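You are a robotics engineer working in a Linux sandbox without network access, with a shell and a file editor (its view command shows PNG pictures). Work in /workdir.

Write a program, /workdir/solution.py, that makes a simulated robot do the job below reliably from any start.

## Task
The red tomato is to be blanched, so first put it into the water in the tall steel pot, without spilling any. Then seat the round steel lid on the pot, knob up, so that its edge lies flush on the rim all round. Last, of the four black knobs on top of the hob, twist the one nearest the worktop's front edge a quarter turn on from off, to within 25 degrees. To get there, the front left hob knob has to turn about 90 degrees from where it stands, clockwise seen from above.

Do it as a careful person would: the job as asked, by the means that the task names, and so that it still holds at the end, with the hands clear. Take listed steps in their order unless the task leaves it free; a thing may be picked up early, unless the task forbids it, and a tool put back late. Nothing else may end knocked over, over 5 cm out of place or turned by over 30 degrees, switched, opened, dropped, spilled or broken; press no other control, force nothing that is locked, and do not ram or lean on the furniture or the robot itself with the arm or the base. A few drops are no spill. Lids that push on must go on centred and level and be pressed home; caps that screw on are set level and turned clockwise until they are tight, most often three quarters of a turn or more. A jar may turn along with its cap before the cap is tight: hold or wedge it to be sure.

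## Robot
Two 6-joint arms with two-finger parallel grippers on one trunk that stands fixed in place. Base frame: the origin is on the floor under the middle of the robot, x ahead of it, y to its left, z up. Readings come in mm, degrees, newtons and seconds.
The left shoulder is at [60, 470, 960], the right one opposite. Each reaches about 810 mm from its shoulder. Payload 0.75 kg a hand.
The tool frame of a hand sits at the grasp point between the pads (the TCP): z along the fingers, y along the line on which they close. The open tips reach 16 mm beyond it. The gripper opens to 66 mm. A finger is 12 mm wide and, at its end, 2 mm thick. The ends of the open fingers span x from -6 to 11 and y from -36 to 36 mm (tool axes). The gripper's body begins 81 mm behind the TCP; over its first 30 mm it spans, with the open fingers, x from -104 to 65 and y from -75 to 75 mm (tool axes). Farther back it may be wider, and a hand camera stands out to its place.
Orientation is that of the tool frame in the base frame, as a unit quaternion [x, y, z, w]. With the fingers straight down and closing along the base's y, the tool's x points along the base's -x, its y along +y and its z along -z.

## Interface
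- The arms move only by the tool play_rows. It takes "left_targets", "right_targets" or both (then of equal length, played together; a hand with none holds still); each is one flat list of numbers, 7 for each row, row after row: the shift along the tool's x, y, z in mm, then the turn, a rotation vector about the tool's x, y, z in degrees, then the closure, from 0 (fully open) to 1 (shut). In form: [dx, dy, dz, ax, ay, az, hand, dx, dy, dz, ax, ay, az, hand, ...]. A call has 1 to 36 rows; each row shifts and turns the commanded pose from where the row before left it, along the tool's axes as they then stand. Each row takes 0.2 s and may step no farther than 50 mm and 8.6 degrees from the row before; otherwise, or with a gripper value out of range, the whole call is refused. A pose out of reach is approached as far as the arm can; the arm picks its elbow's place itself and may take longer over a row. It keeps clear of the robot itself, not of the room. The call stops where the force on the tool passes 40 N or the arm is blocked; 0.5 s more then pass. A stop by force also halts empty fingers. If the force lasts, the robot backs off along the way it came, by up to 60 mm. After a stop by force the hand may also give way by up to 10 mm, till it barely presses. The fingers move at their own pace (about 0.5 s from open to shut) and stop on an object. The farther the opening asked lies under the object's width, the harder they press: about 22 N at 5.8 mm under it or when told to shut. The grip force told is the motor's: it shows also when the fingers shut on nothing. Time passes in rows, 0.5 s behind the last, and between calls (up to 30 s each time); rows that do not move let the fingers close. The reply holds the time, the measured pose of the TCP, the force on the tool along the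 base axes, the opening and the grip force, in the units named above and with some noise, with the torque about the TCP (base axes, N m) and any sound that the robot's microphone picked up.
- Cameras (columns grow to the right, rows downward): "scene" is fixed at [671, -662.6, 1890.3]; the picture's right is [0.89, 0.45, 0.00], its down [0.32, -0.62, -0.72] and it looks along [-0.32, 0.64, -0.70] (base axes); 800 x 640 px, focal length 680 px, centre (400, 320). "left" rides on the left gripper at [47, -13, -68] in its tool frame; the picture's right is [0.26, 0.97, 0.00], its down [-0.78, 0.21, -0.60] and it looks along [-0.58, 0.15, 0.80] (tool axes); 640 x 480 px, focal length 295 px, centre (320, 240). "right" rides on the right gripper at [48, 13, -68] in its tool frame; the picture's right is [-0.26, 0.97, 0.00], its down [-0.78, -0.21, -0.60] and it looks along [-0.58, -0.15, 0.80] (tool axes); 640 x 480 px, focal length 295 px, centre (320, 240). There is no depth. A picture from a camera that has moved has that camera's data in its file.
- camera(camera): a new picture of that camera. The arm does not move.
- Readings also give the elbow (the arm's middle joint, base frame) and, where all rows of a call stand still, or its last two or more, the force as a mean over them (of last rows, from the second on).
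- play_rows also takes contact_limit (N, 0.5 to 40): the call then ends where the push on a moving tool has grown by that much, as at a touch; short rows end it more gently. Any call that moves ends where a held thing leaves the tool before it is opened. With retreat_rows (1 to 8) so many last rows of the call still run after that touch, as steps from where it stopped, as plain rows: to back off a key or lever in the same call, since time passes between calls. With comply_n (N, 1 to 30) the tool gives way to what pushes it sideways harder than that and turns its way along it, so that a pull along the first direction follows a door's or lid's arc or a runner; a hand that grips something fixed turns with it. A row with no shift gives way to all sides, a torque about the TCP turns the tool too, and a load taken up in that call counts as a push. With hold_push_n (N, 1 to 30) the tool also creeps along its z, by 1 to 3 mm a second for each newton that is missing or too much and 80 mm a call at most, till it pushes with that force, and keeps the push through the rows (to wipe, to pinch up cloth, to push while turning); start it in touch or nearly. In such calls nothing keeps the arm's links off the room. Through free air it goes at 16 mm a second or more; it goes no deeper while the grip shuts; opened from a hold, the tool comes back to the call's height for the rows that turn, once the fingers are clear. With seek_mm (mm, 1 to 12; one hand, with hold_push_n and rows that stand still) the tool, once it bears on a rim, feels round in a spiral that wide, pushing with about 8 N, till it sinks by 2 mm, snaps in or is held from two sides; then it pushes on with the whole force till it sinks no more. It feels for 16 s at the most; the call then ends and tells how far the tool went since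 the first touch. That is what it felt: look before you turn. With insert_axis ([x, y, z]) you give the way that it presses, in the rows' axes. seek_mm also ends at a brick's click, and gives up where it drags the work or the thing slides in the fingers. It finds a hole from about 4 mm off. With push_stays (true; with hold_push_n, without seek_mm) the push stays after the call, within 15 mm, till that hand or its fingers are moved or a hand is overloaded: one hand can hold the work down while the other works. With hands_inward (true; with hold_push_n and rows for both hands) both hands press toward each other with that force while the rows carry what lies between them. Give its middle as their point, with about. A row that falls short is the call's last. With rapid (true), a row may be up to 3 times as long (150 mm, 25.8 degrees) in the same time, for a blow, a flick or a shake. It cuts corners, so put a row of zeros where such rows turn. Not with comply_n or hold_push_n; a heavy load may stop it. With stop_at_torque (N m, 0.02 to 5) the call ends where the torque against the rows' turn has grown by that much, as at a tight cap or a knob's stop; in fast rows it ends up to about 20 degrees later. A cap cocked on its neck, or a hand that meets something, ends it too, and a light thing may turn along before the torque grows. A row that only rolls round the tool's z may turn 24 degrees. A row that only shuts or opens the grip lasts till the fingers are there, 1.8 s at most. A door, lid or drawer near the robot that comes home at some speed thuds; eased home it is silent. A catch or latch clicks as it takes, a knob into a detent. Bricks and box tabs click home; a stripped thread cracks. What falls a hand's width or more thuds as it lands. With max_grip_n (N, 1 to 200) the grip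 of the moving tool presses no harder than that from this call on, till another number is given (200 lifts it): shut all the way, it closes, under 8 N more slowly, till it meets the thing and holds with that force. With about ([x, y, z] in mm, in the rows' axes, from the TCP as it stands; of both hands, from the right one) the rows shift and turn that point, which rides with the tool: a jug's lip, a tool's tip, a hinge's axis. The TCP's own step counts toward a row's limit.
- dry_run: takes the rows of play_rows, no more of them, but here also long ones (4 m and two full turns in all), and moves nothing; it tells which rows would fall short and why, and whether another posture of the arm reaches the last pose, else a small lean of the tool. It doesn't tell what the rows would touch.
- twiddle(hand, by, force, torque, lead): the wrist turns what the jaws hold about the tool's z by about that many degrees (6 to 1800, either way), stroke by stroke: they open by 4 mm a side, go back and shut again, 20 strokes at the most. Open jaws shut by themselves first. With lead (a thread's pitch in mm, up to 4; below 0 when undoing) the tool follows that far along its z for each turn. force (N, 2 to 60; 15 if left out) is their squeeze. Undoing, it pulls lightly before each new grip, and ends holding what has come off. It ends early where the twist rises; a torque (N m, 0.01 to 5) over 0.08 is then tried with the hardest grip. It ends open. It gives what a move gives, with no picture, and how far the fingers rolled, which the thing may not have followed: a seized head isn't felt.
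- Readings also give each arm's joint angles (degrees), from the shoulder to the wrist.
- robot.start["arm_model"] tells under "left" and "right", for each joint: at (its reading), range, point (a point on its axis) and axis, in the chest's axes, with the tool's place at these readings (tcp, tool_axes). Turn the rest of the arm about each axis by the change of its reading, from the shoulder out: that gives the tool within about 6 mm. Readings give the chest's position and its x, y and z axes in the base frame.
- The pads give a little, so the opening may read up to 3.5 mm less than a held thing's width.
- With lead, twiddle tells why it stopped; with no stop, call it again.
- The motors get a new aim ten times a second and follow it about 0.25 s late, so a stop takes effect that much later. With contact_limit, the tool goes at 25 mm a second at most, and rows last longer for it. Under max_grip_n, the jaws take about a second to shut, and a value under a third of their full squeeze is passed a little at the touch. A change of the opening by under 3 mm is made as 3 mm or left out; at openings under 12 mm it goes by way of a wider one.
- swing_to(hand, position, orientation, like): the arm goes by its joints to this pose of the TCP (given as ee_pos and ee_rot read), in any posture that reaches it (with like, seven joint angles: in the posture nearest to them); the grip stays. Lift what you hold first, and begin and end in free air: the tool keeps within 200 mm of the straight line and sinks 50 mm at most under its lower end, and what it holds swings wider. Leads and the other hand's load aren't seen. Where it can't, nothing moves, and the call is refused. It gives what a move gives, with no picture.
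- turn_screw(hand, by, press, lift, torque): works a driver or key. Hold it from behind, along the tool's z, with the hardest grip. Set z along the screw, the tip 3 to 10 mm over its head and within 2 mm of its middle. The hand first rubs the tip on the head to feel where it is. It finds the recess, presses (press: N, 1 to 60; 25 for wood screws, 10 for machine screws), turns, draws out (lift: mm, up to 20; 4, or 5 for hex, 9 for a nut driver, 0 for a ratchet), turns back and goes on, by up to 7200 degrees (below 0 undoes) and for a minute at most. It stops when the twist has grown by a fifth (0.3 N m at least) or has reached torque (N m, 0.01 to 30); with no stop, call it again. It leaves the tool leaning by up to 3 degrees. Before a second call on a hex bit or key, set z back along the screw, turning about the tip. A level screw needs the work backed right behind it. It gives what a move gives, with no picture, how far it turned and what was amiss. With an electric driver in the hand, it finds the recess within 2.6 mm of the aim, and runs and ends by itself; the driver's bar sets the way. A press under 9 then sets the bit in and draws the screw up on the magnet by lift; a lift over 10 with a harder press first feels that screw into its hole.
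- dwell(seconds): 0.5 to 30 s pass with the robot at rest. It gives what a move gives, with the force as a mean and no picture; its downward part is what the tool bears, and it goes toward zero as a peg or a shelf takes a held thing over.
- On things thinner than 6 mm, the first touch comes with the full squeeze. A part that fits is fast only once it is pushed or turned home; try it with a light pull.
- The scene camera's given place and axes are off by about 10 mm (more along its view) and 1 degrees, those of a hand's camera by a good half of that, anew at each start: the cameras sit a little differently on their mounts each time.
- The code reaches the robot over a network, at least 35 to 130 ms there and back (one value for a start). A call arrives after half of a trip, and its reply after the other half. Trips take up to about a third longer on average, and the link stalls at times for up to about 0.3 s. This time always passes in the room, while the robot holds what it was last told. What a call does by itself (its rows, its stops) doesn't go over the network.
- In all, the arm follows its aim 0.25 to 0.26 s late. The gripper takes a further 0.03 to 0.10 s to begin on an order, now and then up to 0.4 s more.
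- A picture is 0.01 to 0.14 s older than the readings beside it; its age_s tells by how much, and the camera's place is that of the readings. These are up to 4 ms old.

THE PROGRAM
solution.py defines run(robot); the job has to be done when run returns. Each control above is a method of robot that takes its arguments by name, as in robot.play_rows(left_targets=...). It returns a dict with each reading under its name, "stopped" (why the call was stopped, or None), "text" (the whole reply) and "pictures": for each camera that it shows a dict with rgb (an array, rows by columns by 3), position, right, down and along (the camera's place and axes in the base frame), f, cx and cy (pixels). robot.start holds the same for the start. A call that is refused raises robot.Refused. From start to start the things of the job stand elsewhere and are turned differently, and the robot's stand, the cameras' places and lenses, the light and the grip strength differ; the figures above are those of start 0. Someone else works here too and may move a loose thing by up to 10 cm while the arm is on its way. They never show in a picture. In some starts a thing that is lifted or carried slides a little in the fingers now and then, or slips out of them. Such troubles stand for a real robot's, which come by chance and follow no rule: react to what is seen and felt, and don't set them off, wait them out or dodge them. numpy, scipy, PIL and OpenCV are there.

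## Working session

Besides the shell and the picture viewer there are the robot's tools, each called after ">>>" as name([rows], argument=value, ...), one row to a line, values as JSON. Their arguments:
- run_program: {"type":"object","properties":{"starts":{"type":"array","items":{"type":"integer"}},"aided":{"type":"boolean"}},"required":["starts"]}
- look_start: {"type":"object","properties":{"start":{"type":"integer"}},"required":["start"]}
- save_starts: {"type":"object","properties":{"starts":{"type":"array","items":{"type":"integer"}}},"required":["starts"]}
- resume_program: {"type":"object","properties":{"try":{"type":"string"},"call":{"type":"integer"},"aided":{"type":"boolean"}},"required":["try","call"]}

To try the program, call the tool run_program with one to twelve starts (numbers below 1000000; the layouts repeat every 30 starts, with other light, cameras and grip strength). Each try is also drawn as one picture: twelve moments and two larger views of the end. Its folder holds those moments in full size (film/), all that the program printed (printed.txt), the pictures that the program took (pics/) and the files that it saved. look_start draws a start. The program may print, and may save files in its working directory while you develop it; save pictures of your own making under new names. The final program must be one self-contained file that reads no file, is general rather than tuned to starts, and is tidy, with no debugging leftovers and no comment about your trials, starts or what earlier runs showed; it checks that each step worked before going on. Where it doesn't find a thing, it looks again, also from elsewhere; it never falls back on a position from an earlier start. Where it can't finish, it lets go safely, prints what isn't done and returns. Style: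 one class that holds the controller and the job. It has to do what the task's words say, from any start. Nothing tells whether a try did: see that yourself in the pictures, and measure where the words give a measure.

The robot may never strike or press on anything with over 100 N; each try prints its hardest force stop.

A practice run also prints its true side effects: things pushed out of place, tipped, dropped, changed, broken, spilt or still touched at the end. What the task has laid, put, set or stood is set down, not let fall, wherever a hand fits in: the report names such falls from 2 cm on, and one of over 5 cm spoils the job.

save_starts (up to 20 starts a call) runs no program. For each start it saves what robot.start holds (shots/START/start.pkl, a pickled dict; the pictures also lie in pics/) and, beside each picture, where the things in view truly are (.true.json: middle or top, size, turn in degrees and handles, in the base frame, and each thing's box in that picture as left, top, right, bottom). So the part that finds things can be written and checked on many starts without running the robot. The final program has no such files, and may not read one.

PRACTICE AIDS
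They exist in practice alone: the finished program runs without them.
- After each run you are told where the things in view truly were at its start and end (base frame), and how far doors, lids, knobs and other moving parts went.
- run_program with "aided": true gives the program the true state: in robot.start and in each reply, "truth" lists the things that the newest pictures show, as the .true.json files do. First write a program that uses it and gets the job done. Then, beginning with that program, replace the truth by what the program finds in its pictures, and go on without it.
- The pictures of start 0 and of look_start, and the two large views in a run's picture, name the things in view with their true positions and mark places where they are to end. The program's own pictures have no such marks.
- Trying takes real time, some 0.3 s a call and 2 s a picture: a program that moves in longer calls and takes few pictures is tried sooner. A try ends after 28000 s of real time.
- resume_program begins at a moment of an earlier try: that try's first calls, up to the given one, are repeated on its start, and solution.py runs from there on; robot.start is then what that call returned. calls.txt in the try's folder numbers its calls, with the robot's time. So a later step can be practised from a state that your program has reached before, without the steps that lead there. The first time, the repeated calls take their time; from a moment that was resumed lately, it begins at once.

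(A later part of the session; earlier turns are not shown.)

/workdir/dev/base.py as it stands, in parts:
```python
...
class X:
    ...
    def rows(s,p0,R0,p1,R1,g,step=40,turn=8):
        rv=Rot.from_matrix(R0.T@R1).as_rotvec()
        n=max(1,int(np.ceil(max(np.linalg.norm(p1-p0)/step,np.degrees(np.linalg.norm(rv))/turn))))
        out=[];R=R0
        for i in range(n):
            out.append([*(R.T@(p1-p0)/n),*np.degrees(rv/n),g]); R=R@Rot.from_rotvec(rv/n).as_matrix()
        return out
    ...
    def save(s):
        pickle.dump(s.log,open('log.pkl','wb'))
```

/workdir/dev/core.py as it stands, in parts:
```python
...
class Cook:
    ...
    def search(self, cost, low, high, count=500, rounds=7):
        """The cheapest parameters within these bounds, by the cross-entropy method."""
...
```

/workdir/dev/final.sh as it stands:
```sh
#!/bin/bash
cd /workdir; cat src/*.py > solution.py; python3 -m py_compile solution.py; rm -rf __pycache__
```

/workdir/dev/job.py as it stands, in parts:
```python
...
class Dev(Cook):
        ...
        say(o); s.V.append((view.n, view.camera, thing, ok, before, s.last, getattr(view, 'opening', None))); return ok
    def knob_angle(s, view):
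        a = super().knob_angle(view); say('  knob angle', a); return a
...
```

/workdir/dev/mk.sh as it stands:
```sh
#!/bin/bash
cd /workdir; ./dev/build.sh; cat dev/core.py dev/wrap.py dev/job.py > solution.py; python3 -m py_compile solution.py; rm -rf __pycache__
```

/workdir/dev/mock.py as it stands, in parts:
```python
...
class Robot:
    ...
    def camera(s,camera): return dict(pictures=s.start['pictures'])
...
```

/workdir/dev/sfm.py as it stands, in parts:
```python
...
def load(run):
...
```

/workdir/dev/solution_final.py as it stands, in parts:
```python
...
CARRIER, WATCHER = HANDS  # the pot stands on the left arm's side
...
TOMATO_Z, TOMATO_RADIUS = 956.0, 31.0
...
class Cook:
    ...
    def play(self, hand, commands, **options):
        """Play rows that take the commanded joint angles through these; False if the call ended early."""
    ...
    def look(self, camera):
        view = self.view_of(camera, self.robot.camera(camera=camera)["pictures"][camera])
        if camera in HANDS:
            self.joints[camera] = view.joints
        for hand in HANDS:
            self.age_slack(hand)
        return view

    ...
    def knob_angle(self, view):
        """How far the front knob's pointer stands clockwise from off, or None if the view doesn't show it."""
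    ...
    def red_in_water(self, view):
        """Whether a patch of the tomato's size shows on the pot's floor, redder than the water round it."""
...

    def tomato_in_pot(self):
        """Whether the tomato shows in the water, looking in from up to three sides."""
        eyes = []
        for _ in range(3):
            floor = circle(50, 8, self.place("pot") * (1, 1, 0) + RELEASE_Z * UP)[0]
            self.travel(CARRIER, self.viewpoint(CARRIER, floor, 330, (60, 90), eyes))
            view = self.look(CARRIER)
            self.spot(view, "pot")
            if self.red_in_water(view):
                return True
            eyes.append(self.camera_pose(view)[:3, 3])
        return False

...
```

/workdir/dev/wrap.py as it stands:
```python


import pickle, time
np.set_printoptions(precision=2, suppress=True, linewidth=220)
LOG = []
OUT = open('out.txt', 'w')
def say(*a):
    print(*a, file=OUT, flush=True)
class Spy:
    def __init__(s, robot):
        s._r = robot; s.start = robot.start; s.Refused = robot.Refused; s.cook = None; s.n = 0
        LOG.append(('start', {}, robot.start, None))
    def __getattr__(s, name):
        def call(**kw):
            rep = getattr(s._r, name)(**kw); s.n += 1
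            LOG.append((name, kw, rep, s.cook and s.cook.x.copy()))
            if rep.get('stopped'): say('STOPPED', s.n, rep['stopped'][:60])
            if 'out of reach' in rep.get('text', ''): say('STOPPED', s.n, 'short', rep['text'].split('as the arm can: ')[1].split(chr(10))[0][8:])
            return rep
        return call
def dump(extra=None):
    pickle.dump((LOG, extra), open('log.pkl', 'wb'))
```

```bash
cd /workdir && ls runs/033_start61515/pics | grep png | tr '\n' ' '; awk '{printf "%s:%s:%.1f ", $1,substr($4,1,1),$2}' runs/033_start61515/calls.txt; echo; cat runs/033_start61515/printed.txt; cat dev/inpot.py; sed -n 496,533p solution.py
```

```text
000_left.png 000_right.png 000_scene.png 002_left.png 005_right.png 007_left.png 010_left.png 013_left.png 015_left.png 018_left.png 021_left.png 028_scene.png 029_left.png 035_scene.png 037_left.png 040_left.png 042_right.png 045_right.png 047_left.png 050_left.png 056_scene.png 059_scene.png 060_right.png 062_scene.png 063_right.png 068_scene.png 069_right.png 076_left.png 077_scene.png 078_right.png 082_right.png 085_right.png 096_right.png 1:s:4.0 2:c:4.0 3:s:6.3 4:c:6.3 5:p:11.2 6:c:11.3 7:p:13.9 8:c:14.0 9:p:19.0 10:c:19.0 11:p:22.2 12:c:22.3 13:p:25.6 14:c:25.6 15:p:27.8 16:p:28.7 17:c:28.8 18:p:30.8 19:p:32.5 20:p:34.7 21:p:40.8 22:c:40.8 23:c:41.3 24:p:47.0 25:p:48.3 26:p:52.1 27:c:52.1 28:p:55.4 29:c:55.5 30:p:58.6 31:c:58.6 32:p:62.6 33:c:62.6 34:p:66.6 35:c:66.6 36:p:70.7 37:c:70.7 38:p:73.5 39:c:73.6 40:p:75.8 41:p:77.2 42:p:78.1 43:p:80.3 44:c:80.3 45:p:87.7 46:c:87.7 47:c:88.2 48:p:90.4 49:c:90.5 50:c:91.2 51:p:93.7 52:p:94.6 53:p:95.6 54:c:95.6 55:c:96.1 56:p:97.3 57:p:98.3 58:p:99.6 59:p:101.6 60:p:106.4 61:c:106.5 62:c:106.8 63:c:107.2 64:p:112.0 65:p:115.8 66:c:115.9 67:p:117.5 68:p:120.9 69:c:121.0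 70:p:123.2 71:p:124.6 72:p:128.8 73:p:130.2 74:p:132.2 75:p:133.5 76:p:137.3 77:c:137.3 78:p:139.0 79:p:142.8 
# contact sheet: the left-hand picture that looks most steeply into the open pot after the dip, and the last scene film frame
import sys,glob,json,numpy as np,cv2,re
ims=[]
for d in sorted(sum([glob.glob(f'runs/{a}*') for a in sys.argv[1:]],[])):
    fs=sorted(glob.glob(d+'/pics/*.png'))
    rights=[f for f in fs if f.endswith('right.png')]
    cut=rights[2]   # first look of the watcher after the survey
    lefts=[f for f in fs if f.endswith('left.png') and f<cut]
    f=lefts[-2]
    im=cv2.imread(f);im=cv2.resize(im,(280,210));cv2.putText(im,d.split('start')[1]+' '+f.split('/')[-1][:3],(5,22),0,.7,(0,255,0),2);ims.append(im)
while len(ims)%6: ims.append(0*ims[0])
cv2.imwrite('dev/a.png',np.vstack([np.hstack(ims[i:i+6]) for i in range(0,len(ims),6)]))
    def tomato_stance(self, hand):
        """Tilt and swing for taking the tomato: as upright as the reach and the pot allow."""
        def cost(trials):
            grasp = self.stance(hand, self.place("tomato"), *trials.T)
            poses = grasp[:, None] @ [rigid((0, 0, -back)) for back in (0, 45, 100)]
            room = self.usable(hand, poses, floor=HOB_Z - 35).min(1)
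            return (np.abs(trials[:, 0] - 15) / 10 + np.abs(trials[:, 1]) / 25 + np.maximum(30 - room, 0) ** 2 / 60
                    + self.strain(self.solve(hand, rigid(60 * UP) @ grasp)) / 5), room

        best = self.search(lambda trials: cost(trials)[0], (0, -100), (58, 100), count=200)
        if cost(best[None])[1][0] < 3:
            raise RuntimeError("the tomato lies where the hand can't get at it")
        return best

    def dip(self, hand, top=None):
        """Postures above and deep in the pot, with as much room on the way between as can be had."""
        pot = self.place("pot") * [1, 1, 0]

        def ends(trials):
            deep = self.solve(hand, self.stance(hand, pot + trials[..., :3], *trials[..., 3:6].T))
            if top is not None:
                return np.broadcast_to(top, deep.shape), deep
            return self.solve(hand, self.stance(hand, pot + trials[..., 6:9], trials[..., 9], 0, trials[..., 5])), deep

        def cost(trials):
            high, deep = ends(trials)
            room = self.room(hand, np.linspace(high, deep, 9), floor=HOB_Z - 30, hollow=True).min(0)
            height = self.forward(hand, deep)[:, 2, 3]
            bending = np.maximum(high - deep + 1, 0)[:, 2] * (self.strain(deep) > 6)  # on the way out
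            return (np.maximum(height - RELEASE_Z, 0) / 6 - np.minimum(room, 22) / 5 + np.maximum(9 - room, 0)
                    + np.abs(trials[:, 4:6]).sum(1) / 100 + self.strain(deep) / 10 + self.strain(high) / 40
                    + bending / 5), room

        low = [-70, -70, RELEASE_Z, 0, -50, -95, -70, -70, RIM_Z + 50, 0][:6 if top is not None else 10]
        high = [70, 70, 1040, 55, 50, 95, 70, 70, RIM_Z + 60, 70][:len(low)]
        best = self.search(lambda trials: cost(trials)[0], low, high, count=400, rounds=14)
        return (*ends(best), cost(best[None])[1][0])
```

View /workdir/runs/033_start61515/film.png

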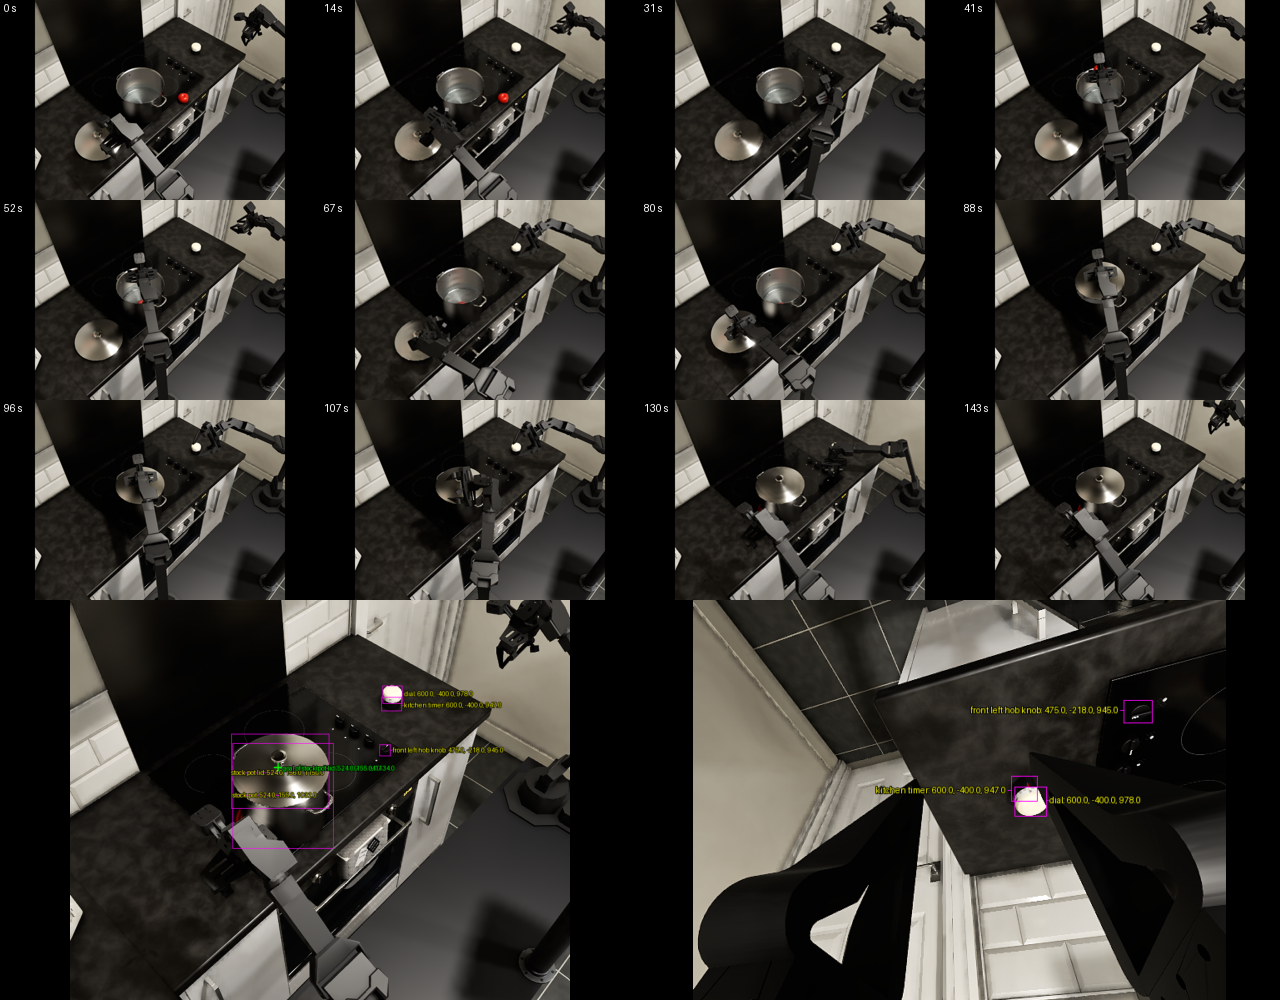

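```bash
cd /workdir && python3 - <<'E'
from PIL import Image, ImageDraw
import glob
d='runs/033_start61515/'
S=Image.new('RGB',(1500,900))
fs=[d+'pics/028_scene.png',d+'pics/035_scene.png']+sorted(glob.glob(d+'film/*'))[5:7]+[d+'pics/056_scene.png']
for i,f in enumerate(fs):
    im=Image.open(f).convert('RGB'); k=im.size[0]/800
    im=im.crop([int(v*k) for v in (230,170,450,390)]).resize((300,300),Image.LANCZOS)
    ImageDraw.Draw(im).text((5,5),f.split('/')[-1],fill=(255,255,0)); S.paste(im,(i*300,0))
for i,n in enumerate(['029_left','037_left','045_right']):
    im=Image.open(d+f'pics/{n}.png').convert('RGB').resize((500,375)); ImageDraw.Draw(im).text((5,5),n,fill=(255,255,0)); S.paste(im,(i*500,300))
S.crop((0,0,1500,675)).save('dev/a.png')
E
grep -rl "does not stay" runs/*/printed.txt 2>/dev/null | head
```

```text
(no output)
```

View /workdir/dev/a.png

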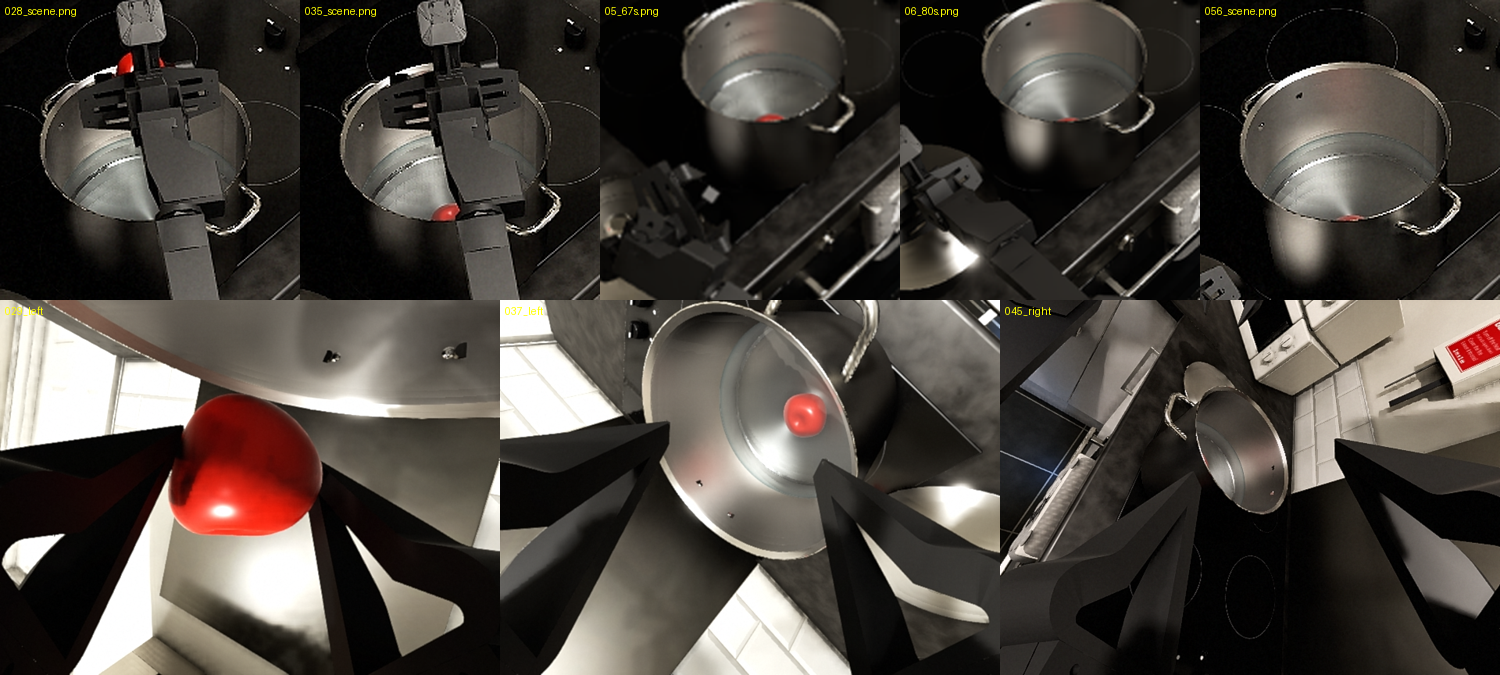

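```bash
cd /workdir && cat > solution.py <<'E'
def run(robot):
    def show(r):
        t = r.get("truth") or []
        if isinstance(t, dict): t = t.get("things", [])
        for x in t:
            if x["name"] in ("tomato",):
                print(r.get("clock"), {k: v for k, v in x.items() if k not in ("name", "box")})
    show(robot.start)
    for i in range(6):
        robot.dwell(seconds=0.5)
        show(robot.camera(camera="left"))
    for i in range(12):
        robot.dwell(seconds=8)
        show(robot.camera(camera="left"))
E
```

```text
(no output)
```

>>> resume_program(try="033_start61515", call=29, aided=true)

```text
start 61515: the program ran to its end; ended at 165 s after 36 calls; force stops 0; side effects: none; picture: runs/034_start61515/film.png
truly, at the start (base frame, mm): tomato middle [394.0, -39.0, 955.0], turned -91.0 degrees; stock pot middle [524.0, 155.0, 1032.0], turned -176.0 degrees; stock pot lid middle [538.0, 449.0, 960.0], turned 176.0 degrees; front left hob knob middle [475.0, -218.0, 945.0], turned to 0.0 degrees (shut 0.0, open 165.0); dial middle [600.0, -400.0, 978.0], turned to 0.0 degrees (shut 0.0, open 355.0); kitchen timer middle [600.0, -400.0, 947.0], turned -90.0 degrees; back left hob knob middle [537.0, -218.0, 945.0], turned to 0.0 degrees (shut 0.0, open 165.0); lower microwave power dial middle [630.0, 730.0, 1110.0], turned to 180.0 degrees (shut 0.0, open 180.0); oven function dial middle [360.0, 197.0, 836.0], turned to 0.0 degrees (shut 0.0, open 180.0); lower microwave timer dial middle [630.0, 730.0, 1028.0], turned to 0.0 degrees (shut 0.0, open 300.0); back right hob knob middle [599.0, -218.0, 945.0], turned to 0.0 degrees (shut 0.0, open 165.0)
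truly, at the end (base frame, mm): stock pot middle [524.0, 155.0, 1032.0], turned -176.0 degrees; stock pot lid middle [538.0, 449.0, 960.0], turned 176.0 degrees; front left hob knob middle [475.0, -218.0, 945.0], turned to 0.0 degrees (shut 0.0, open 165.0); dial middle [600.0, -400.0, 978.0], turned to 0.0 degrees (shut 0.0, open 355.0); kitchen timer middle [600.0, -400.0, 947.0], turned -90.0 degrees; oven function dial middle [360.0, 197.0, 836.0], turned to 0.0 degrees (shut 0.0, open 180.0); back left hob knob middle [537.0, -218.0, 945.0], turned to 0.0 degrees (shut 0.0, open 165.0); back right hob knob middle [599.0, -218.0, 945.0], turned to 0.0 degrees (shut 0.0, open 165.0)
truly, parts that move: front left hob knob turns from 0 (shut) to 165 (open) degrees: 0 at the start, 0 to 0 on the way, 0 at the end; dial turns from 0 (shut) to 355 (open) degrees: 0 at the start, 0 to 0 on the way, 0 at the end; back left hob knob turns from 0 (shut) to 165 (open) degrees: 0 at the start, 0 to 0 on the way, 0 at the end; lower microwave power dial turns from 0 (shut) to 180 (open) degrees: 180 at the start, 180 to 180 on the way, 180 at the end; oven function dial turns from 0 (shut) to 180 (open) degrees: 0 at the start, 0 to 0 on the way, 0 at the end; lower microwave timer dial turns from 0 (shut) to 300 (open) degrees: 0 at the start, 0 to 0 on the way, 0 at the end; back right hob knob turns from 0 (shut) to 165 (open) degrees: 0 at the start, 0 to 0 on the way, 0 at the end; oven temperature dial turns from 0 (shut) to 240 (open) degrees: 0 at the start, 0 to 0 on the way, 0 at the end
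55.5 {'centre': [514.0, 164.0, 965.0], 'size': [62.0, 62.0, 50.0], 'yaw': -104.0, 'tilt': 5, 'foot_top_z': [936.0, 993.0]}
None {'centre': [514.0, 165.0, 965.0], 'size': [62.0, 62.0, 50.0], 'yaw': -104.0, 'tilt': 5, 'foot_top_z': [936.0, 993.0]}
None {'centre': [513.0, 165.0, 965.0], 'size': [62.0, 62.0, 50.0], 'yaw': -105.0, 'tilt': 4, 'foot_top_z': [937.0, 993.0]}
None {'centre': [513.0, 165.0, 965.0], 'size': [62.0, 62.0, 50.0], 'yaw': -105.0, 'tilt': 4, 'foot_top_z': [938.0, 992.0]}
None {'centre': [513.0, 166.0, 965.0], 'size': [62.0, 62.0, 50.0], 'yaw': -105.0, 'tilt': 6, 'foot_top_z': [938.0, 993.0]}
None {'centre': [512.0, 167.0, 968.0], 'size': [62.0, 62.0, 50.0], 'yaw': -105.0, 'tilt': 5, 'foot_top_z': [940.0, 996.0]}
None {'centre': [512.0, 167.0, 968.0], 'size': [62.0, 62.0, 50.0], 'yaw': -105.0, 'tilt': 5, 'foot_top_z': [940.0, 997.0]}
None {'centre': [508.0, 172.0, 967.0], 'size': [62.0, 62.0, 50.0], 'yaw': -105.0, 'tilt': 5, 'foot_top_z': [939.0, 995.0]}
None {'centre': [505.0, 177.0, 966.0], 'size': [62.0, 62.0, 50.0], 'yaw': -106.0, 'tilt': 5, 'foot_top_z': [938.0, 994.0]}
None {'centre': [501.0, 183.0, 965.0], 'size': [62.0, 62.0, 50.0], 'yaw': -107.0, 'tilt': 5, 'foot_top_z': [937.0, 992.0]}
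None {'centre': [497.0, 188.0, 965.0], 'size': [62.0, 62.0, 50.0], 'yaw': -107.0, 'tilt': 4, 'foot_top_z': [937.0, 992.0]}
None {'centre': [493.0, 193.0, 965.0], 'size': [62.0, 62.0, 50.0], 'yaw': -108.0, 'tilt': 4, 'foot_top_z': [937.0, 993.0]}
None {'centre': [490.0, 199.0, 965.0], 'size': [62.0, 62.0, 50.0], 'yaw': -108.0, 'tilt': 5, 'foot_top_z': [936.0, 993.0]}
None {'centre': [487.0, 204.0, 965.0], 'size': [62.0, 62.0, 50.0], 'yaw': -109.0, 'tilt': 5, 'foot_top_z': [936.0, 993.0]}
None {'centre': [483.0, 209.0, 965.0], 'size': [62.0, 62.0, 50.0], 'yaw': -109.0, 'tilt': 5, 'foot_top_z': [936.0, 993.0]}
None {'centre': [480.0, 214.0, 965.0], 'size': [62.0, 62.0, 50.0], 'yaw': -110.0, 'tilt': 5, 'foot_top_z': [936.0, 993.0]}
None {'centre': [477.0, 220.0, 965.0], 'size': [62.0, 62.0, 50.0], 'yaw': -110.0, 'tilt': 5, 'foot_top_z': [936.0, 993.0]}
None {'centre': [476.0, 222.0, 965.0], 'size': [62.0, 62.0, 50.0], 'yaw': -111.0, 'tilt': 5, 'foot_top_z': [937.0, 993.0]}
None {'centre': [476.0, 222.0, 965.0], 'size': [62.0, 62.0, 50.0], 'yaw': -111.0, 'tilt': 5, 'foot_top_z': [937.0, 993.0]}
```

```bash
cd /workdir && ./dev/final.sh; cat > dev/drift.py <<'E'
import sys,glob,pickle,numpy as np
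class U(pickle.Unpickler):
    def find_class(s,m,n):
        try: return super().find_class(m,n)
        except Exception: return type(n,(),{})
for d in sorted(sum([glob.glob(f'runs/{a}*') for a in sys.argv[1:]],[])):
    try: LOG,_=U(open(d+'/log.pkl','rb')).load()
    except Exception as e: continue
    t=0; pot=None; rows=[]
    for name,kw,rep,x in LOG:
        t=rep.get('clock',t) or t
        tr=rep.get('truth') or []
        if isinstance(tr,dict): tr=tr.get('things',[])
        if name not in('camera','start'): continue
        for o in tr:
            if o['name']=='stock pot': pot=np.array(o['centre'])
        for o in tr:
            if o['name']=='tomato' and pot is not None:
                c=np.array(o['centre'])
                if np.linalg.norm((c-pot)[:2])<120 and c[2]<1000: rows.append((t,*(c-pot)[:2],c[2],o.get('tilt',0),o['yaw']))
    print(d[5:].replace('_start',' '),' | '.join('%.0f: %.0f,%.0f,%.0f t%d y%d'%r for r in (rows if len(rows)<=4 else [rows[0],rows[1],rows[len(rows)//2],rows[-1]])))
E
python3 dev/drift.py 019 021 022 025
```

```text
019 66 52: 9,-8,965 t5 y-49
019 67 53: 12,-5,965 t5 y-58
019 69 63: 8,-11,965 t9 y-63
019 72 49: -8,5,965 t5 y-83
019 73 54: 14,-9,965 t5 y-104
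019 74 56: 3,-5,966 t7 y-88
019 75 52: -6,6,965 t5 y-104
019 78 52: 15,-7,965 t5 y-105
019 82 55: 12,-5,965 t5 y-58
019 83 52: 8,-8,965 t5 y-120
019 86 57: -1,2,965 t5 y-85
019 87 54: 5,-6,965 t5 y-115
021 118 64: 0,2,965 t5 y-79 | 65: 0,2,965 t5 y-79 | 67: 0,2,965 t5 y-79 | 69: 0,2,965 t5 y-79
021 38 61: 7,-4,965 t5 y-91
021 58 60: 8,-4,965 t5 y-76
021 59 60: 0,1,965 t5 y-85
021 68 63: 6,-3,965 t7 y-89
021 88 62: -1,2,965 t5 y-78
022 148 66: 1,-5,965 t5 y-80
022 158 62: 5,-4,965 t5 y-97
022 178 64: -7,1,965 t5 y-75
022 208 71: 4,-3,965 t5 y-78
022 238 66: -2,-2,965 t11 y-85 | 68: -2,-2,965 t11 y-85 | 69: -2,-2,965 t11 y-85 | 71: -2,-2,965 t11 y-85
022 268 67: 0,0,965 t5 y-74
022 298 67: -2,-3,965 t5 y-80
022 328 62: 5,1,965 t5 y-91
022 358 65: 7,-9,965 t13 y-74
022 98 61: 1,-3,965 t5 y-98
025 750234 58: 11,-9,965 t5 y-114
025 75088 67: -2,-6,965 t5 y-79
025 900359 60: -6,2,965 t5 y-81
```

```bash
cd /workdir && cat > solution.py <<'E'
import pickle
def run(robot):
    out = []
    def show(r):
        t = r.get("truth") or []
        if isinstance(t, dict): t = t.get("things", [])
        for x in t:
            if x["name"] in ("tomato",):
                out.append((x["centre"], x["tilt"], x["yaw"], x["foot_top_z"]))
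    show(robot.start)
    for i in range(70):
        show(robot.camera(camera="left"))
    print(robot.dwell(seconds=0.5)["clock"])
    pickle.dump(out, open("o.pkl", "wb"))
E
```

```text
(no output)
```

>>> resume_program(try="033_start61515", call=29, aided=true)

```text
start 61515: the program ran to its end; ended at 60 s after 71 calls; force stops 0; side effects: none; picture: runs/035_start61515/film.png
truly, at the start (base frame, mm): tomato middle [394.0, -39.0, 955.0], turned -91.0 degrees; stock pot middle [524.0, 155.0, 1032.0], turned -176.0 degrees; stock pot lid middle [538.0, 449.0, 960.0], turned 176.0 degrees; front left hob knob middle [475.0, -218.0, 945.0], turned to 0.0 degrees (shut 0.0, open 165.0); dial middle [600.0, -400.0, 978.0], turned to 0.0 degrees (shut 0.0, open 355.0); kitchen timer middle [600.0, -400.0, 947.0], turned -90.0 degrees; back left hob knob middle [537.0, -218.0, 945.0], turned to 0.0 degrees (shut 0.0, open 165.0); lower microwave power dial middle [630.0, 730.0, 1110.0], turned to 180.0 degrees (shut 0.0, open 180.0); oven function dial middle [360.0, 197.0, 836.0], turned to 0.0 degrees (shut 0.0, open 180.0); lower microwave timer dial middle [630.0, 730.0, 1028.0], turned to 0.0 degrees (shut 0.0, open 300.0); back right hob knob middle [599.0, -218.0, 945.0], turned to 0.0 degrees (shut 0.0, open 165.0)
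truly, at the end (base frame, mm): stock pot middle [524.0, 155.0, 1032.0], turned -176.0 degrees; stock pot lid middle [538.0, 449.0, 960.0], turned 176.0 degrees; front left hob knob middle [475.0, -218.0, 945.0], turned to 0.0 degrees (shut 0.0, open 165.0); dial middle [600.0, -400.0, 978.0], turned to 0.0 degrees (shut 0.0, open 355.0); kitchen timer middle [600.0, -400.0, 947.0], turned -90.0 degrees; oven function dial middle [360.0, 197.0, 836.0], turned to 0.0 degrees (shut 0.0, open 180.0); back left hob knob middle [537.0, -218.0, 945.0], turned to 0.0 degrees (shut 0.0, open 165.0); back right hob knob middle [599.0, -218.0, 945.0], turned to 0.0 degrees (shut 0.0, open 165.0)
truly, parts that move: front left hob knob turns from 0 (shut) to 165 (open) degrees: 0 at the start, 0 to 0 on the way, 0 at the end; dial turns from 0 (shut) to 355 (open) degrees: 0 at the start, 0 to 0 on the way, 0 at the end; back left hob knob turns from 0 (shut) to 165 (open) degrees: 0 at the start, 0 to 0 on the way, 0 at the end; lower microwave power dial turns from 0 (shut) to 180 (open) degrees: 180 at the start, 180 to 180 on the way, 180 at the end; oven function dial turns from 0 (shut) to 180 (open) degrees: 0 at the start, 0 to 0 on the way, 0 at the end; lower microwave timer dial turns from 0 (shut) to 300 (open) degrees: 0 at the start, 0 to 0 on the way, 0 at the end; back right hob knob turns from 0 (shut) to 165 (open) degrees: 0 at the start, 0 to 0 on the way, 0 at the end
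60.4
```

```bash
cd /workdir && ./dev/final.sh; python3 - <<'E'
import pickle,glob,cv2,numpy as np
d=sorted(glob.glob('runs/*_start61515'))[-1]; print(d)
o=pickle.load(open(d+'/o.pkl','rb'))
print(' '.join('%d/%d'%(c[2]-965,t) for c,t,y,f in o))
print(o[0],o[-1])
P=[]
for f in sorted(glob.glob(d+'/pics/*left.png')):
    im=cv2.imread(f).astype(float); r=im[...,2]-np.maximum(im[...,0],im[...,1])
    w=np.clip((r-40)/40,0,1); ys,xs=np.mgrid[:480,:640]
    if w.sum()>50: P.append(((w*xs).sum()/w.sum(),(w*ys).sum()/w.sum()))
P=np.array(P); print(len(P)); print(np.round(P-P[-1],1).T)
E
```

```text
runs/035_start61515
Traceback (most recent call last):
  File "<stdin>", line 5, in <module>
IndexError: list index out of range
```

```bash
cd /workdir && ls runs/035_start61515 runs/035_start61515/pics | head -30; ls runs/035_start61515/pics | wc -l; ls -la runs/035_start61515/o.pkl; python3 - <<'E'
import pickle,glob,cv2,numpy as np
d='runs/035_start61515'
P=[]
for f in sorted(glob.glob(d+'/pics/*left.png')):
    im=cv2.imread(f).astype(float); r=im[...,2]-np.maximum(im[...,0],im[...,1])
    w=np.clip((r-40)/40,0,1); ys,xs=np.mgrid[:480,:640]
    if w.sum()>50: P.append(((w*xs).sum()/w.sum(),(w*ys).sum()/w.sum(),w.sum()))
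P=np.array(P); print(len(P)); print(P[-1]); np.set_printoptions(suppress=True,linewidth=200); print(np.round(P-P[-1],1).T[:2])
E
```

```text
runs/035_start61515:
calls.txt
film
film.png
o.pkl
pics
printed.txt
solution.py

runs/035_start61515/pics:
039_left.json
039_left.png
040_left.json
040_left.png
041_left.json
041_left.png
042_left.json
042_left.png
043_left.json
043_left.png
044_left.json
044_left.png
045_left.json
045_left.png
046_left.json
046_left.png
047_left.json
047_left.png
048_left.json
048_left.png
142
-rw-r--r-- 1 agent agent 5 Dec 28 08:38 runs/035_start61515/o.pkl
71
[ 390.14302164  146.8217747  2084.3       ]
[[ -5.   -4.   -4.5  -9.6  -3.8  -5.1 -11.   -5.9  -4.1  -8.1  -9.3  -7.2  -4.5  -8.6  -4.9  -5.1 -10.4 -11.   -7.   -7.3  -3.2  -5.6  -3.   -4.7  -8.7 -10.9  -3.6  -6.3  -2.9  -8.   -2.9  -3.1
   -9.3 -10.7 -10.2  -4.5  -8.   -7.2  -4.3  -8.5  -2.6  -3.8  -2.1  -2.8  -4.9  -4.8  -7.2  -9.8  -4.4  -5.   -2.4  -5.7  -2.6  -2.1  -4.3  -4.3  -3.8  -5.3  -3.8  -4.2  -4.3  -4.3  -2.   -2.8
   -4.2  -3.1  -3.2  -2.2  -0.1   1.3   0. ]
 [  1.3   0.7   1.    3.9   0.6   1.3   4.6   1.7   0.7   2.9   3.6   2.5   0.8   3.1   1.1   1.3   4.4   4.9   2.8   3.1   0.8   2.3   0.8   1.7   3.8   5.1   0.9   2.4   0.6   3.3   0.5   0.7
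    4.    4.8   4.5   1.3   3.4   2.9   1.3   3.9   0.7   1.6   0.8   1.2   2.3   2.3   3.6   5.    2.    2.4   0.9   2.6   0.9   0.6   1.7   1.8   1.4   2.2   1.6   1.7   1.8   2.2   0.9   1.5
    2.5   1.9   2.    1.4   0.1  -0.6   0. ]]
```

```bash
cd /workdir && cat > dev/cen.py <<'E'
import sys,glob,cv2,numpy as np,json
np.set_printoptions(suppress=True,linewidth=250)
def cen(f):
    im=cv2.imread(f).astype(float); q=(im[...,2]-np.maximum(im[...,0],im[...,1]))/(im[...,2]+20)
    n,l,st,c=cv2.connectedComponentsWithStats((q>0.35).astype(np.uint8))
    if n<2: return None
    k=1+st[1:,4].argmax(); cs=cv2.findContours((l==k).astype(np.uint8),cv2.RETR_EXTERNAL,cv2.CHAIN_APPROX_NONE)[0]
    m=cv2.moments(cv2.convexHull(cs[0])); return m['m10']/m['m00'],m['m01']/m['m00'],m['m00']
if __name__=='__main__':
    P=np.array([cen(f) for f in sorted(glob.glob(sys.argv[1]+'/pics/*left.png'))])
    print(P[0]); print(np.round(P-P[0],1).T[:2])
E
python3 dev/cen.py runs/035_start61515; python3 dev/cen.py runs/034_start61515; python3 - <<'E'
from PIL import Image
import glob
fs=sorted(glob.glob('/workdir/runs/035_start61515/pics/*left.png'))
S=Image.new('RGB',(1280,480))
S.paste(Image.open(fs[0]),(0,0)); S.paste(Image.open(fs[-1]),(640,0)); S.save('/workdir/dev/a.png')
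E
```

```text
[ 390.33017633  146.10533611 2164.5       ]
[[ 0.   0.1  0.1  0.2  0.1  0.1 -0.1 -0.3 -0.5 -0.8 -0.8 -0.7 -0.4 -0.2  0.2  0.5  0.6  1.   1.1  1.2  1.3  1.4  1.3  1.3  1.3  1.6  1.6  1.5  1.3  1.   0.8  0.6  0.4  0.5  0.7  0.7  1.1  1.3  1.8  2.   2.   2.4  2.5  2.6  2.7  2.8  2.7  2.8  2.8
   2.8  2.5  2.3  2.   1.9  1.6  1.7  1.7  1.9  2.3  2.7  2.9  3.1  3.2  3.6  3.7  3.8  3.8  3.6  3.7  3.8  3.8]
 [ 0.  -0.1 -0.1 -0.2 -0.2 -0.2  0.   0.1  0.1  0.2  0.2  0.2  0.1 -0.  -0.3 -0.3 -0.2 -0.3 -0.2 -0.2 -0.2 -0.3 -0.2 -0.2 -0.3 -0.2 -0.6 -0.5 -0.3 -0.2 -0.   0.1  0.1  0.2  0.  -0.1 -0.2 -0.3 -0.6 -0.5 -0.5 -0.4 -0.4 -0.5 -0.3 -0.5 -0.3 -0.4 -0.6
  -0.5 -0.4 -0.4 -0.1 -0.1 -0.1  0.  -0.1 -0.1 -0.2 -0.7 -0.6 -0.5 -0.6 -0.7 -0.4 -0.5 -0.4 -0.4 -0.7 -0.7 -0.8]]
[ 390.30374118  146.24287029 2174.        ]
[[ 0.   1.4  2.3  2.8  3.6  4.   5.1 11.8 17.7 23.4 27.8 31.3 34.7 37.6 40.8 43.9 47.  48.2 48.3]
 [ 0.  -0.2 -0.4 -0.4 -0.4 -0.2 -0.2 -0.2  0.7  1.6  3.3  4.9  6.5  8.5 10.6 13.1 15.4 16.4 16.5]]
```

View /workdir/dev/a.png

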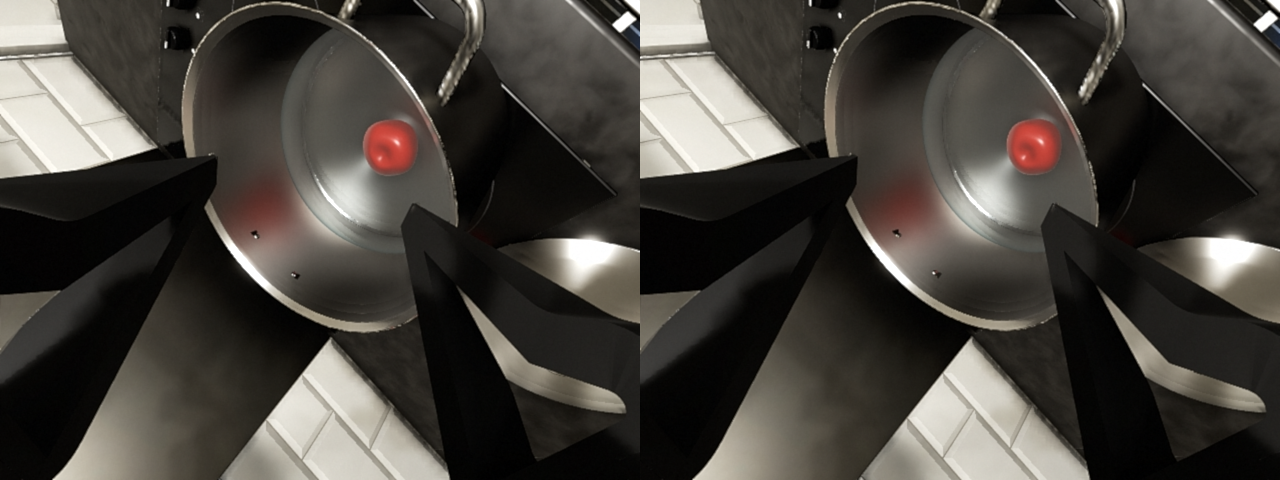

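```bash
cd /workdir && cat > dev/drift2.py <<'E'
import sys,glob,cv2,numpy as np,re
from PIL import Image, ImageDraw
def blob(f):
    im=cv2.imread(f); k=800/im.shape[1]; im=cv2.resize(im,None,fx=k,fy=k).astype(float)
    q=(im[...,2]-np.maximum(im[...,0],im[...,1]))/(im[...,2]+20)
    n,l,st,c=cv2.connectedComponentsWithStats(((q>0.35)&(im[...,2]>70)).astype(np.uint8))
    if n<2: return None
    k=1+st[1:,4].argmax()
    if st[k,4]<25: return None
    return c[k][0],st[k,1],st[k,4]
for d in sorted(sum([glob.glob(f'runs/{a}*') for a in sys.argv[1:]],[])):
    calls=[l.split() for l in open(d+'/calls.txt')]
    out=[]
    for f in sorted(glob.glob(d+'/film/*.png')):
        t=int(re.search(r'_(\d+)s',f).group(1))
        if 50<t<110:
            b=blob(f)
            if b: out.append('%d:(%.0f,%d;%d)'%(t,*b))
    if len(out)>1: print(d[5:].replace('_start',' '),' '.join(out))
E
python3 dev/drift2.py 019 020 021 022 023 024 025 033
```

```text
019 67 53:(335,259;395) 66:(334,259;402) 79:(334,259;402)
019 69 58:(642,15;39) 71:(642,15;38) 91:(642,15;38) 101:(642,15;34)
019 78 52:(445,256;289) 67:(445,256;290) 76:(445,255;292)
019 82 55:(348,222;456) 75:(348,223;456) 81:(348,222;456)
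019 83 57:(452,238;130) 71:(452,238;128) 88:(452,238;122)
019 86 65:(333,217;85) 78:(333,217;87) 92:(332,217;85) 99:(332,217;84)
019 87 54:(452,257;244) 74:(452,256;242) 81:(452,257;244)
020 101 54:(93,0;483) 72:(93,0;443) 79:(93,0;484) 89:(93,0;483) 97:(93,0;483)
020 106 59:(103,429;2020) 75:(103,429;2020) 83:(103,428;2035) 98:(103,429;2021) 101:(103,428;2037)
020 109 64:(466,267;203) 79:(466,267;202)
020 111 67:(320,180;347) 81:(320,180;347) 94:(320,179;355)
020 115 63:(326,246;385) 79:(326,246;386) 89:(325,246;390)
020 120 57:(353,210;414) 69:(353,210;413) 89:(353,210;413)
020 121 56:(580,0;45) 76:(580,0;54) 85:(580,0;45) 95:(580,0;45) 109:(580,0;45)
020 122 55:(376,225;382) 75:(376,225;438) 82:(377,225;426)
020 124 63:(351,222;33) 78:(351,222;34) 93:(351,222;34)
021 118 65:(476,242;25) 107:(476,242;25)
021 38 68:(447,268;253) 89:(448,267;277) 102:(448,267;277)
021 58 66:(335,227;297) 91:(332,227;422)
021 59 60:(358,257;407) 78:(357,257;418) 92:(358,257;410)
021 68 58:(358,151;232) 70:(362,220;200) 91:(364,220;467) 101:(364,220;467)
021 88 62:(375,257;56) 80:(376,257;55) 93:(375,257;56)
022 148 54:(483,182;710) 67:(435,251;162) 90:(435,252;163) 104:(435,251;161)
022 158 57:(336,264;147) 74:(346,268;479) 95:(346,268;481)
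022 178 70:(381,255;106) 97:(371,253;501) 103:(371,253;501)
022 268 53:(488,185;736) 67:(442,252;227) 90:(442,252;224) 102:(442,252;223)
022 98 68:(335,248;220) 92:(334,248;434) 105:(334,248;436)
023 100005 66:(347,243;272) 86:(347,243;272) 103:(347,243;271)
023 14649 56:(127,395;3591) 67:(128,395;3460) 81:(128,395;3461) 92:(128,395;3461) 101:(127,395;3587)
023 26147 57:(377,236;253) 74:(377,236;271) 85:(377,236;271)
023 45072 57:(340,230;142) 74:(340,230;141) 90:(340,230;145)
023 600348 60:(325,206;390) 80:(325,206;390) 93:(325,206;390)
023 66305 54:(322,243;55) 74:(322,243;61) 93:(322,243;61) 107:(322,243;61)
023 7813 60:(335,213;79) 81:(335,213;78) 92:(335,213;79)
023 930217 57:(353,242;312) 77:(353,242;312) 84:(353,242;312)
024 10808 67:(346,246;90) 90:(343,246;327) 100:(343,246;328)
024 12350 58:(105,280;5229) 73:(104,280;5018) 87:(105,280;5229) 94:(105,280;5227) 106:(105,280;5224)
024 129994 66:(329,239;35) 88:(329,239;35) 101:(329,239;35)
024 20666 55:(332,217;258) 79:(332,217;252) 87:(332,217;258)
024 292257 60:(359,221;196) 73:(359,221;197)
024 460350 55:(353,209;266) 71:(353,209;269) 84:(353,209;276)
024 75088 58:(359,163;448) 75:(363,227;377) 97:(363,227;382) 106:(363,227;391)
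024 900359 61:(332,253;195) 80:(331,253;203) 93:(331,253;204) 101:(331,253;193)
025 75088 60:(357,163;414) 73:(365,226;381) 95:(365,226;380)
025 900359 60:(333,252;200) 80:(333,252;208) 94:(333,252;198)
033 340627 54:(317,237;180) 68:(317,237;185) 79:(317,237;183)
033 513001 59:(104,330;3226) 70:(104,330;3227) 87:(104,330;3239) 91:(104,329;3275) 102:(104,330;3239)
033 61515 52:(351,250;104) 67:(354,254;73)
```

```bash
cd /workdir && sed -n 700,720p solution.py; sed -n 941,1006p solution.py; grep -n "red_in_water" -r src
```

```text
    def look(self, camera):
        view = self.view_of(camera, self.robot.camera(camera=camera)["pictures"][camera])
        if camera in HANDS:
            self.joints[camera] = view.joints
        for hand in HANDS:
            self.age_slack(hand)
        return view

    @staticmethod
    def project(view, seen):
        return view.f * seen[..., :2] / np.maximum(seen[..., 2:], 1.0) + view.centre

    def pixels(self, view, points):
        return self.project(view, apply(inv(self.camera_pose(view)), points))

    def rays(self, view, pixels):
        """The camera's place, and the directions in which it sees these pixels."""
        pose = self.camera_pose(view)
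        flat = (np.atleast_2d(pixels) - view.centre) / view.f
        return pose[:3, 3], unit(np.c_[flat, np.ones(len(flat))] @ pose[:3, :3].T)

        return best if clear and -20 < best < 185 else None

    def red_ball(self, view):
        """The middle of the reddest round patch that has the tomato's size if it lies on the worktop, or None."""
        free = self.open_area(view, "tomato")
        red, best, most = (view.redness > 12).astype(np.uint8), None, 45
        for contour in cv2.findContours(red, cv2.RETR_EXTERNAL, cv2.CHAIN_APPROX_NONE)[0]:
            edge = contour[self.pick(free, contour)]
            if len(edge) < 25:
                continue
            eye, rays = self.rays(view, edge)
            bulge = np.zeros(len(rays))
            for dent in (1.0, 0.03, 0.06, 0.08, 0.1):  # what hides the tomato only bites into its outline
                cone = np.linalg.lstsq(rays[bulge > -dent], np.ones(np.sum(bulge > -dent)), rcond=None)[0]
                half = np.arccos(min(1 / norm(cone), 0.99999))
                bulge = np.arccos(np.minimum(rays @ unit(cone), 1)) / half - 1
            distance = (TOMATO_Z - eye[2]) / min(unit(cone)[2], -1e-3)
            inside = cv2.drawContours(np.zeros_like(red), [contour], 0, 1, cv2.FILLED) > 0
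            redness = np.percentile(view.redness[inside], 75)
            if (np.mean(np.abs(bulge) < 0.12) > 0.6 and 0.8 < distance * np.sin(half) / TOMATO_RADIUS < 1.25
                    and redness > most):
                best, most = eye + distance * unit(cone), redness
        return best

    def red_in_water(self, view):
        """Whether a patch of the tomato's size shows on the pot's floor, redder than the water round it."""
        x, y = np.mgrid[-100:101:3, -100:101:3]
        floor = apply(self.pose_of("pot"), np.stack([x, y, 0 * x + RELEASE_Z - RIM_Z], -1))
        pixels = self.pixels(view, floor)
        shown = ((np.hypot(x, y) < 100) & ~self.behind_pot(self.camera_pose(view)[:3, 3], floor)
                 & self.pick(self.clear_of(view, self.own_fingers(view)), pixels))
        colour = cv2.GaussianBlur(self.pick(view.rgb.transpose(2, 0, 1), pixels).transpose(1, 2, 0).copy(), (0, 0), 1)
        hue = (colour[..., 0] - colour[..., 1]) / (colour[..., 0] + 10)
        if shown.sum() < 300:
            return False
        red = shown & (hue > np.percentile(hue[shown], 35) + 0.09)
        sizes = cv2.connectedComponentsWithStats(red.astype(np.uint8))[2][1:, cv2.CC_STAT_AREA]
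        return 9 * sizes.max(initial=0) > 0.4 * np.pi * TOMATO_RADIUS ** 2

    def in_pot(self, point):
        return "pot" in self.known and norm((point - self.place("pot"))[:2]) < RIM_RADIUS

    def find(self, hand, thing, distance=260.0, eyes=None):
        """Look at the thing with the hand's camera: where it was, from several sides, then all along the worktop."""
        points = self.outline(None, thing)[0][::8]
        if thing == "hob":
            points = np.vstack([points[:10], HOB_DOTS, circle(20, 6)[0]])
        eyes = [] if eyes is None else eyes
        for farther in (0, 40, 100) if thing in self.known else ():
            self.travel(hand, self.viewpoint(hand, apply(self.pose_of(thing), points), distance + farther,
                                             (45, 90), eyes))
            view = self.look(hand)
            eyes.append(self.camera_pose(view)[:3, 3])
            if self.spot(view, thing):
                return view
            self.spot(self.look("scene"), thing)
        last = self.place(thing)
        self.lid_astray |= thing == "lid" and thing in self.known
        self.forget(thing)
        for y in sorted(range(-250, 800, 200), key=lambda y: abs(y - last[1])):
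            self.expect(thing, (470, y), 110)
            self.travel(hand, self.viewpoint(hand, apply(self.pose_of(thing), points), 380))
            view = self.look(hand)
            if self.spot(view, thing):
                return view
        raise RuntimeError("can't find the " + thing)
src/50_job.py:122:            if self.red_in_water(view):
src/45_find.py:75:    def red_in_water(self, view):
```

```bash
cd /workdir && cp dev/solution_final.py dev/solution_033.py && python3 - <<'E'
p='src/45_find.py'; s=open(p).read()
s=s.replace('''"""Whether a patch of the tomato's size shows on the pot's floor, redder than the water round it."""''',
'''"""The middle of a patch of the tomato's size on the pot's floor, redder than the water round it, or None."""''')
old='''        if shown.sum() < 300:
            return False
        red = shown & (hue > np.percentile(hue[shown], 35) + 0.09)
        sizes = cv2.connectedComponentsWithStats(red.astype(np.uint8))[2][1:, cv2.CC_STAT_AREA]
        return 9 * sizes.max(initial=0) > 0.4 * np.pi * TOMATO_RADIUS ** 2
'''
new='''        if shown.sum() < 300:
            return None
        red = shown & (hue > np.percentile(hue[shown], 35) + 0.09)
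        labels = cv2.connectedComponents(red.astype(np.uint8))[1]
        patch = red & (labels == np.bincount(labels[red], minlength=1).argmax())
        return floor[patch].mean(0) if 9 * patch.sum() > 0.4 * np.pi * TOMATO_RADIUS ** 2 else None
'''
assert old in s; open(p,'w').write(s.replace(old,new))
p='src/50_job.py'; s=open(p).read()
old='''            if self.red_in_water(view):
                return True
'''
new='''            place = self.red_in_water(view)
            if place is not None:
                self.await_rest(place)
                return True
'''
assert old in s; s=s.replace(old,new)
old='''    def tomato_in_pot(self):
'''
new='''    def await_rest(self, place):
        """Watch the tomato, last seen at this place, until it no longer drifts in the water."""
        for _ in range(30):
            self.play(CARRIER, [self.command[CARRIER]] * 25)
            before, place = place, self.red_in_water(self.look(CARRIER))
            if place is None or norm(place - before) < 1.5:
                return
        print("The tomato keeps drifting in the water.")

    def tomato_in_pot(self):
'''
assert old in s; open(p,'w').write(s.replace(old,new))
p='dev/wrap.py'; s=open(p).read()
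if 'def red_in_water' not in s:
    s=s.replace("    def knob_angle(s, view):","    def red_in_water(s, view):\n        a = super().red_in_water(view); say('  red', 't%.0f' % s.read['clock'], a, s.T.get('tomato')); return a\n    def knob_angle(s, view):")
    open(p,'w').write(s)
E
sed -n 616,627p solution.py; ./dev/mk.sh; awk 'length>120' src/*.py | wc -l
```

```text
    def age_slack(self, hand):
        """What was learnt about the arm's local error fades as the hand moves away."""
        step = step_between(self.forward(hand, self.slack_at[hand]), self.forward(hand, self.joints[hand]))
        keep = np.exp(-norm(step[:3]) / 150 - norm(step[3:]) / 40)
        at = STATE[hand + " slack"]
        self.x[at] *= keep
        self.P[at, :] *= keep
        self.P[:, at] *= keep
        self.P[at, at] += np.diag((1 - keep ** 2) * SLACK ** 2)
        self.slack_at[hand] = self.joints[hand]

    @staticmethod
0
```

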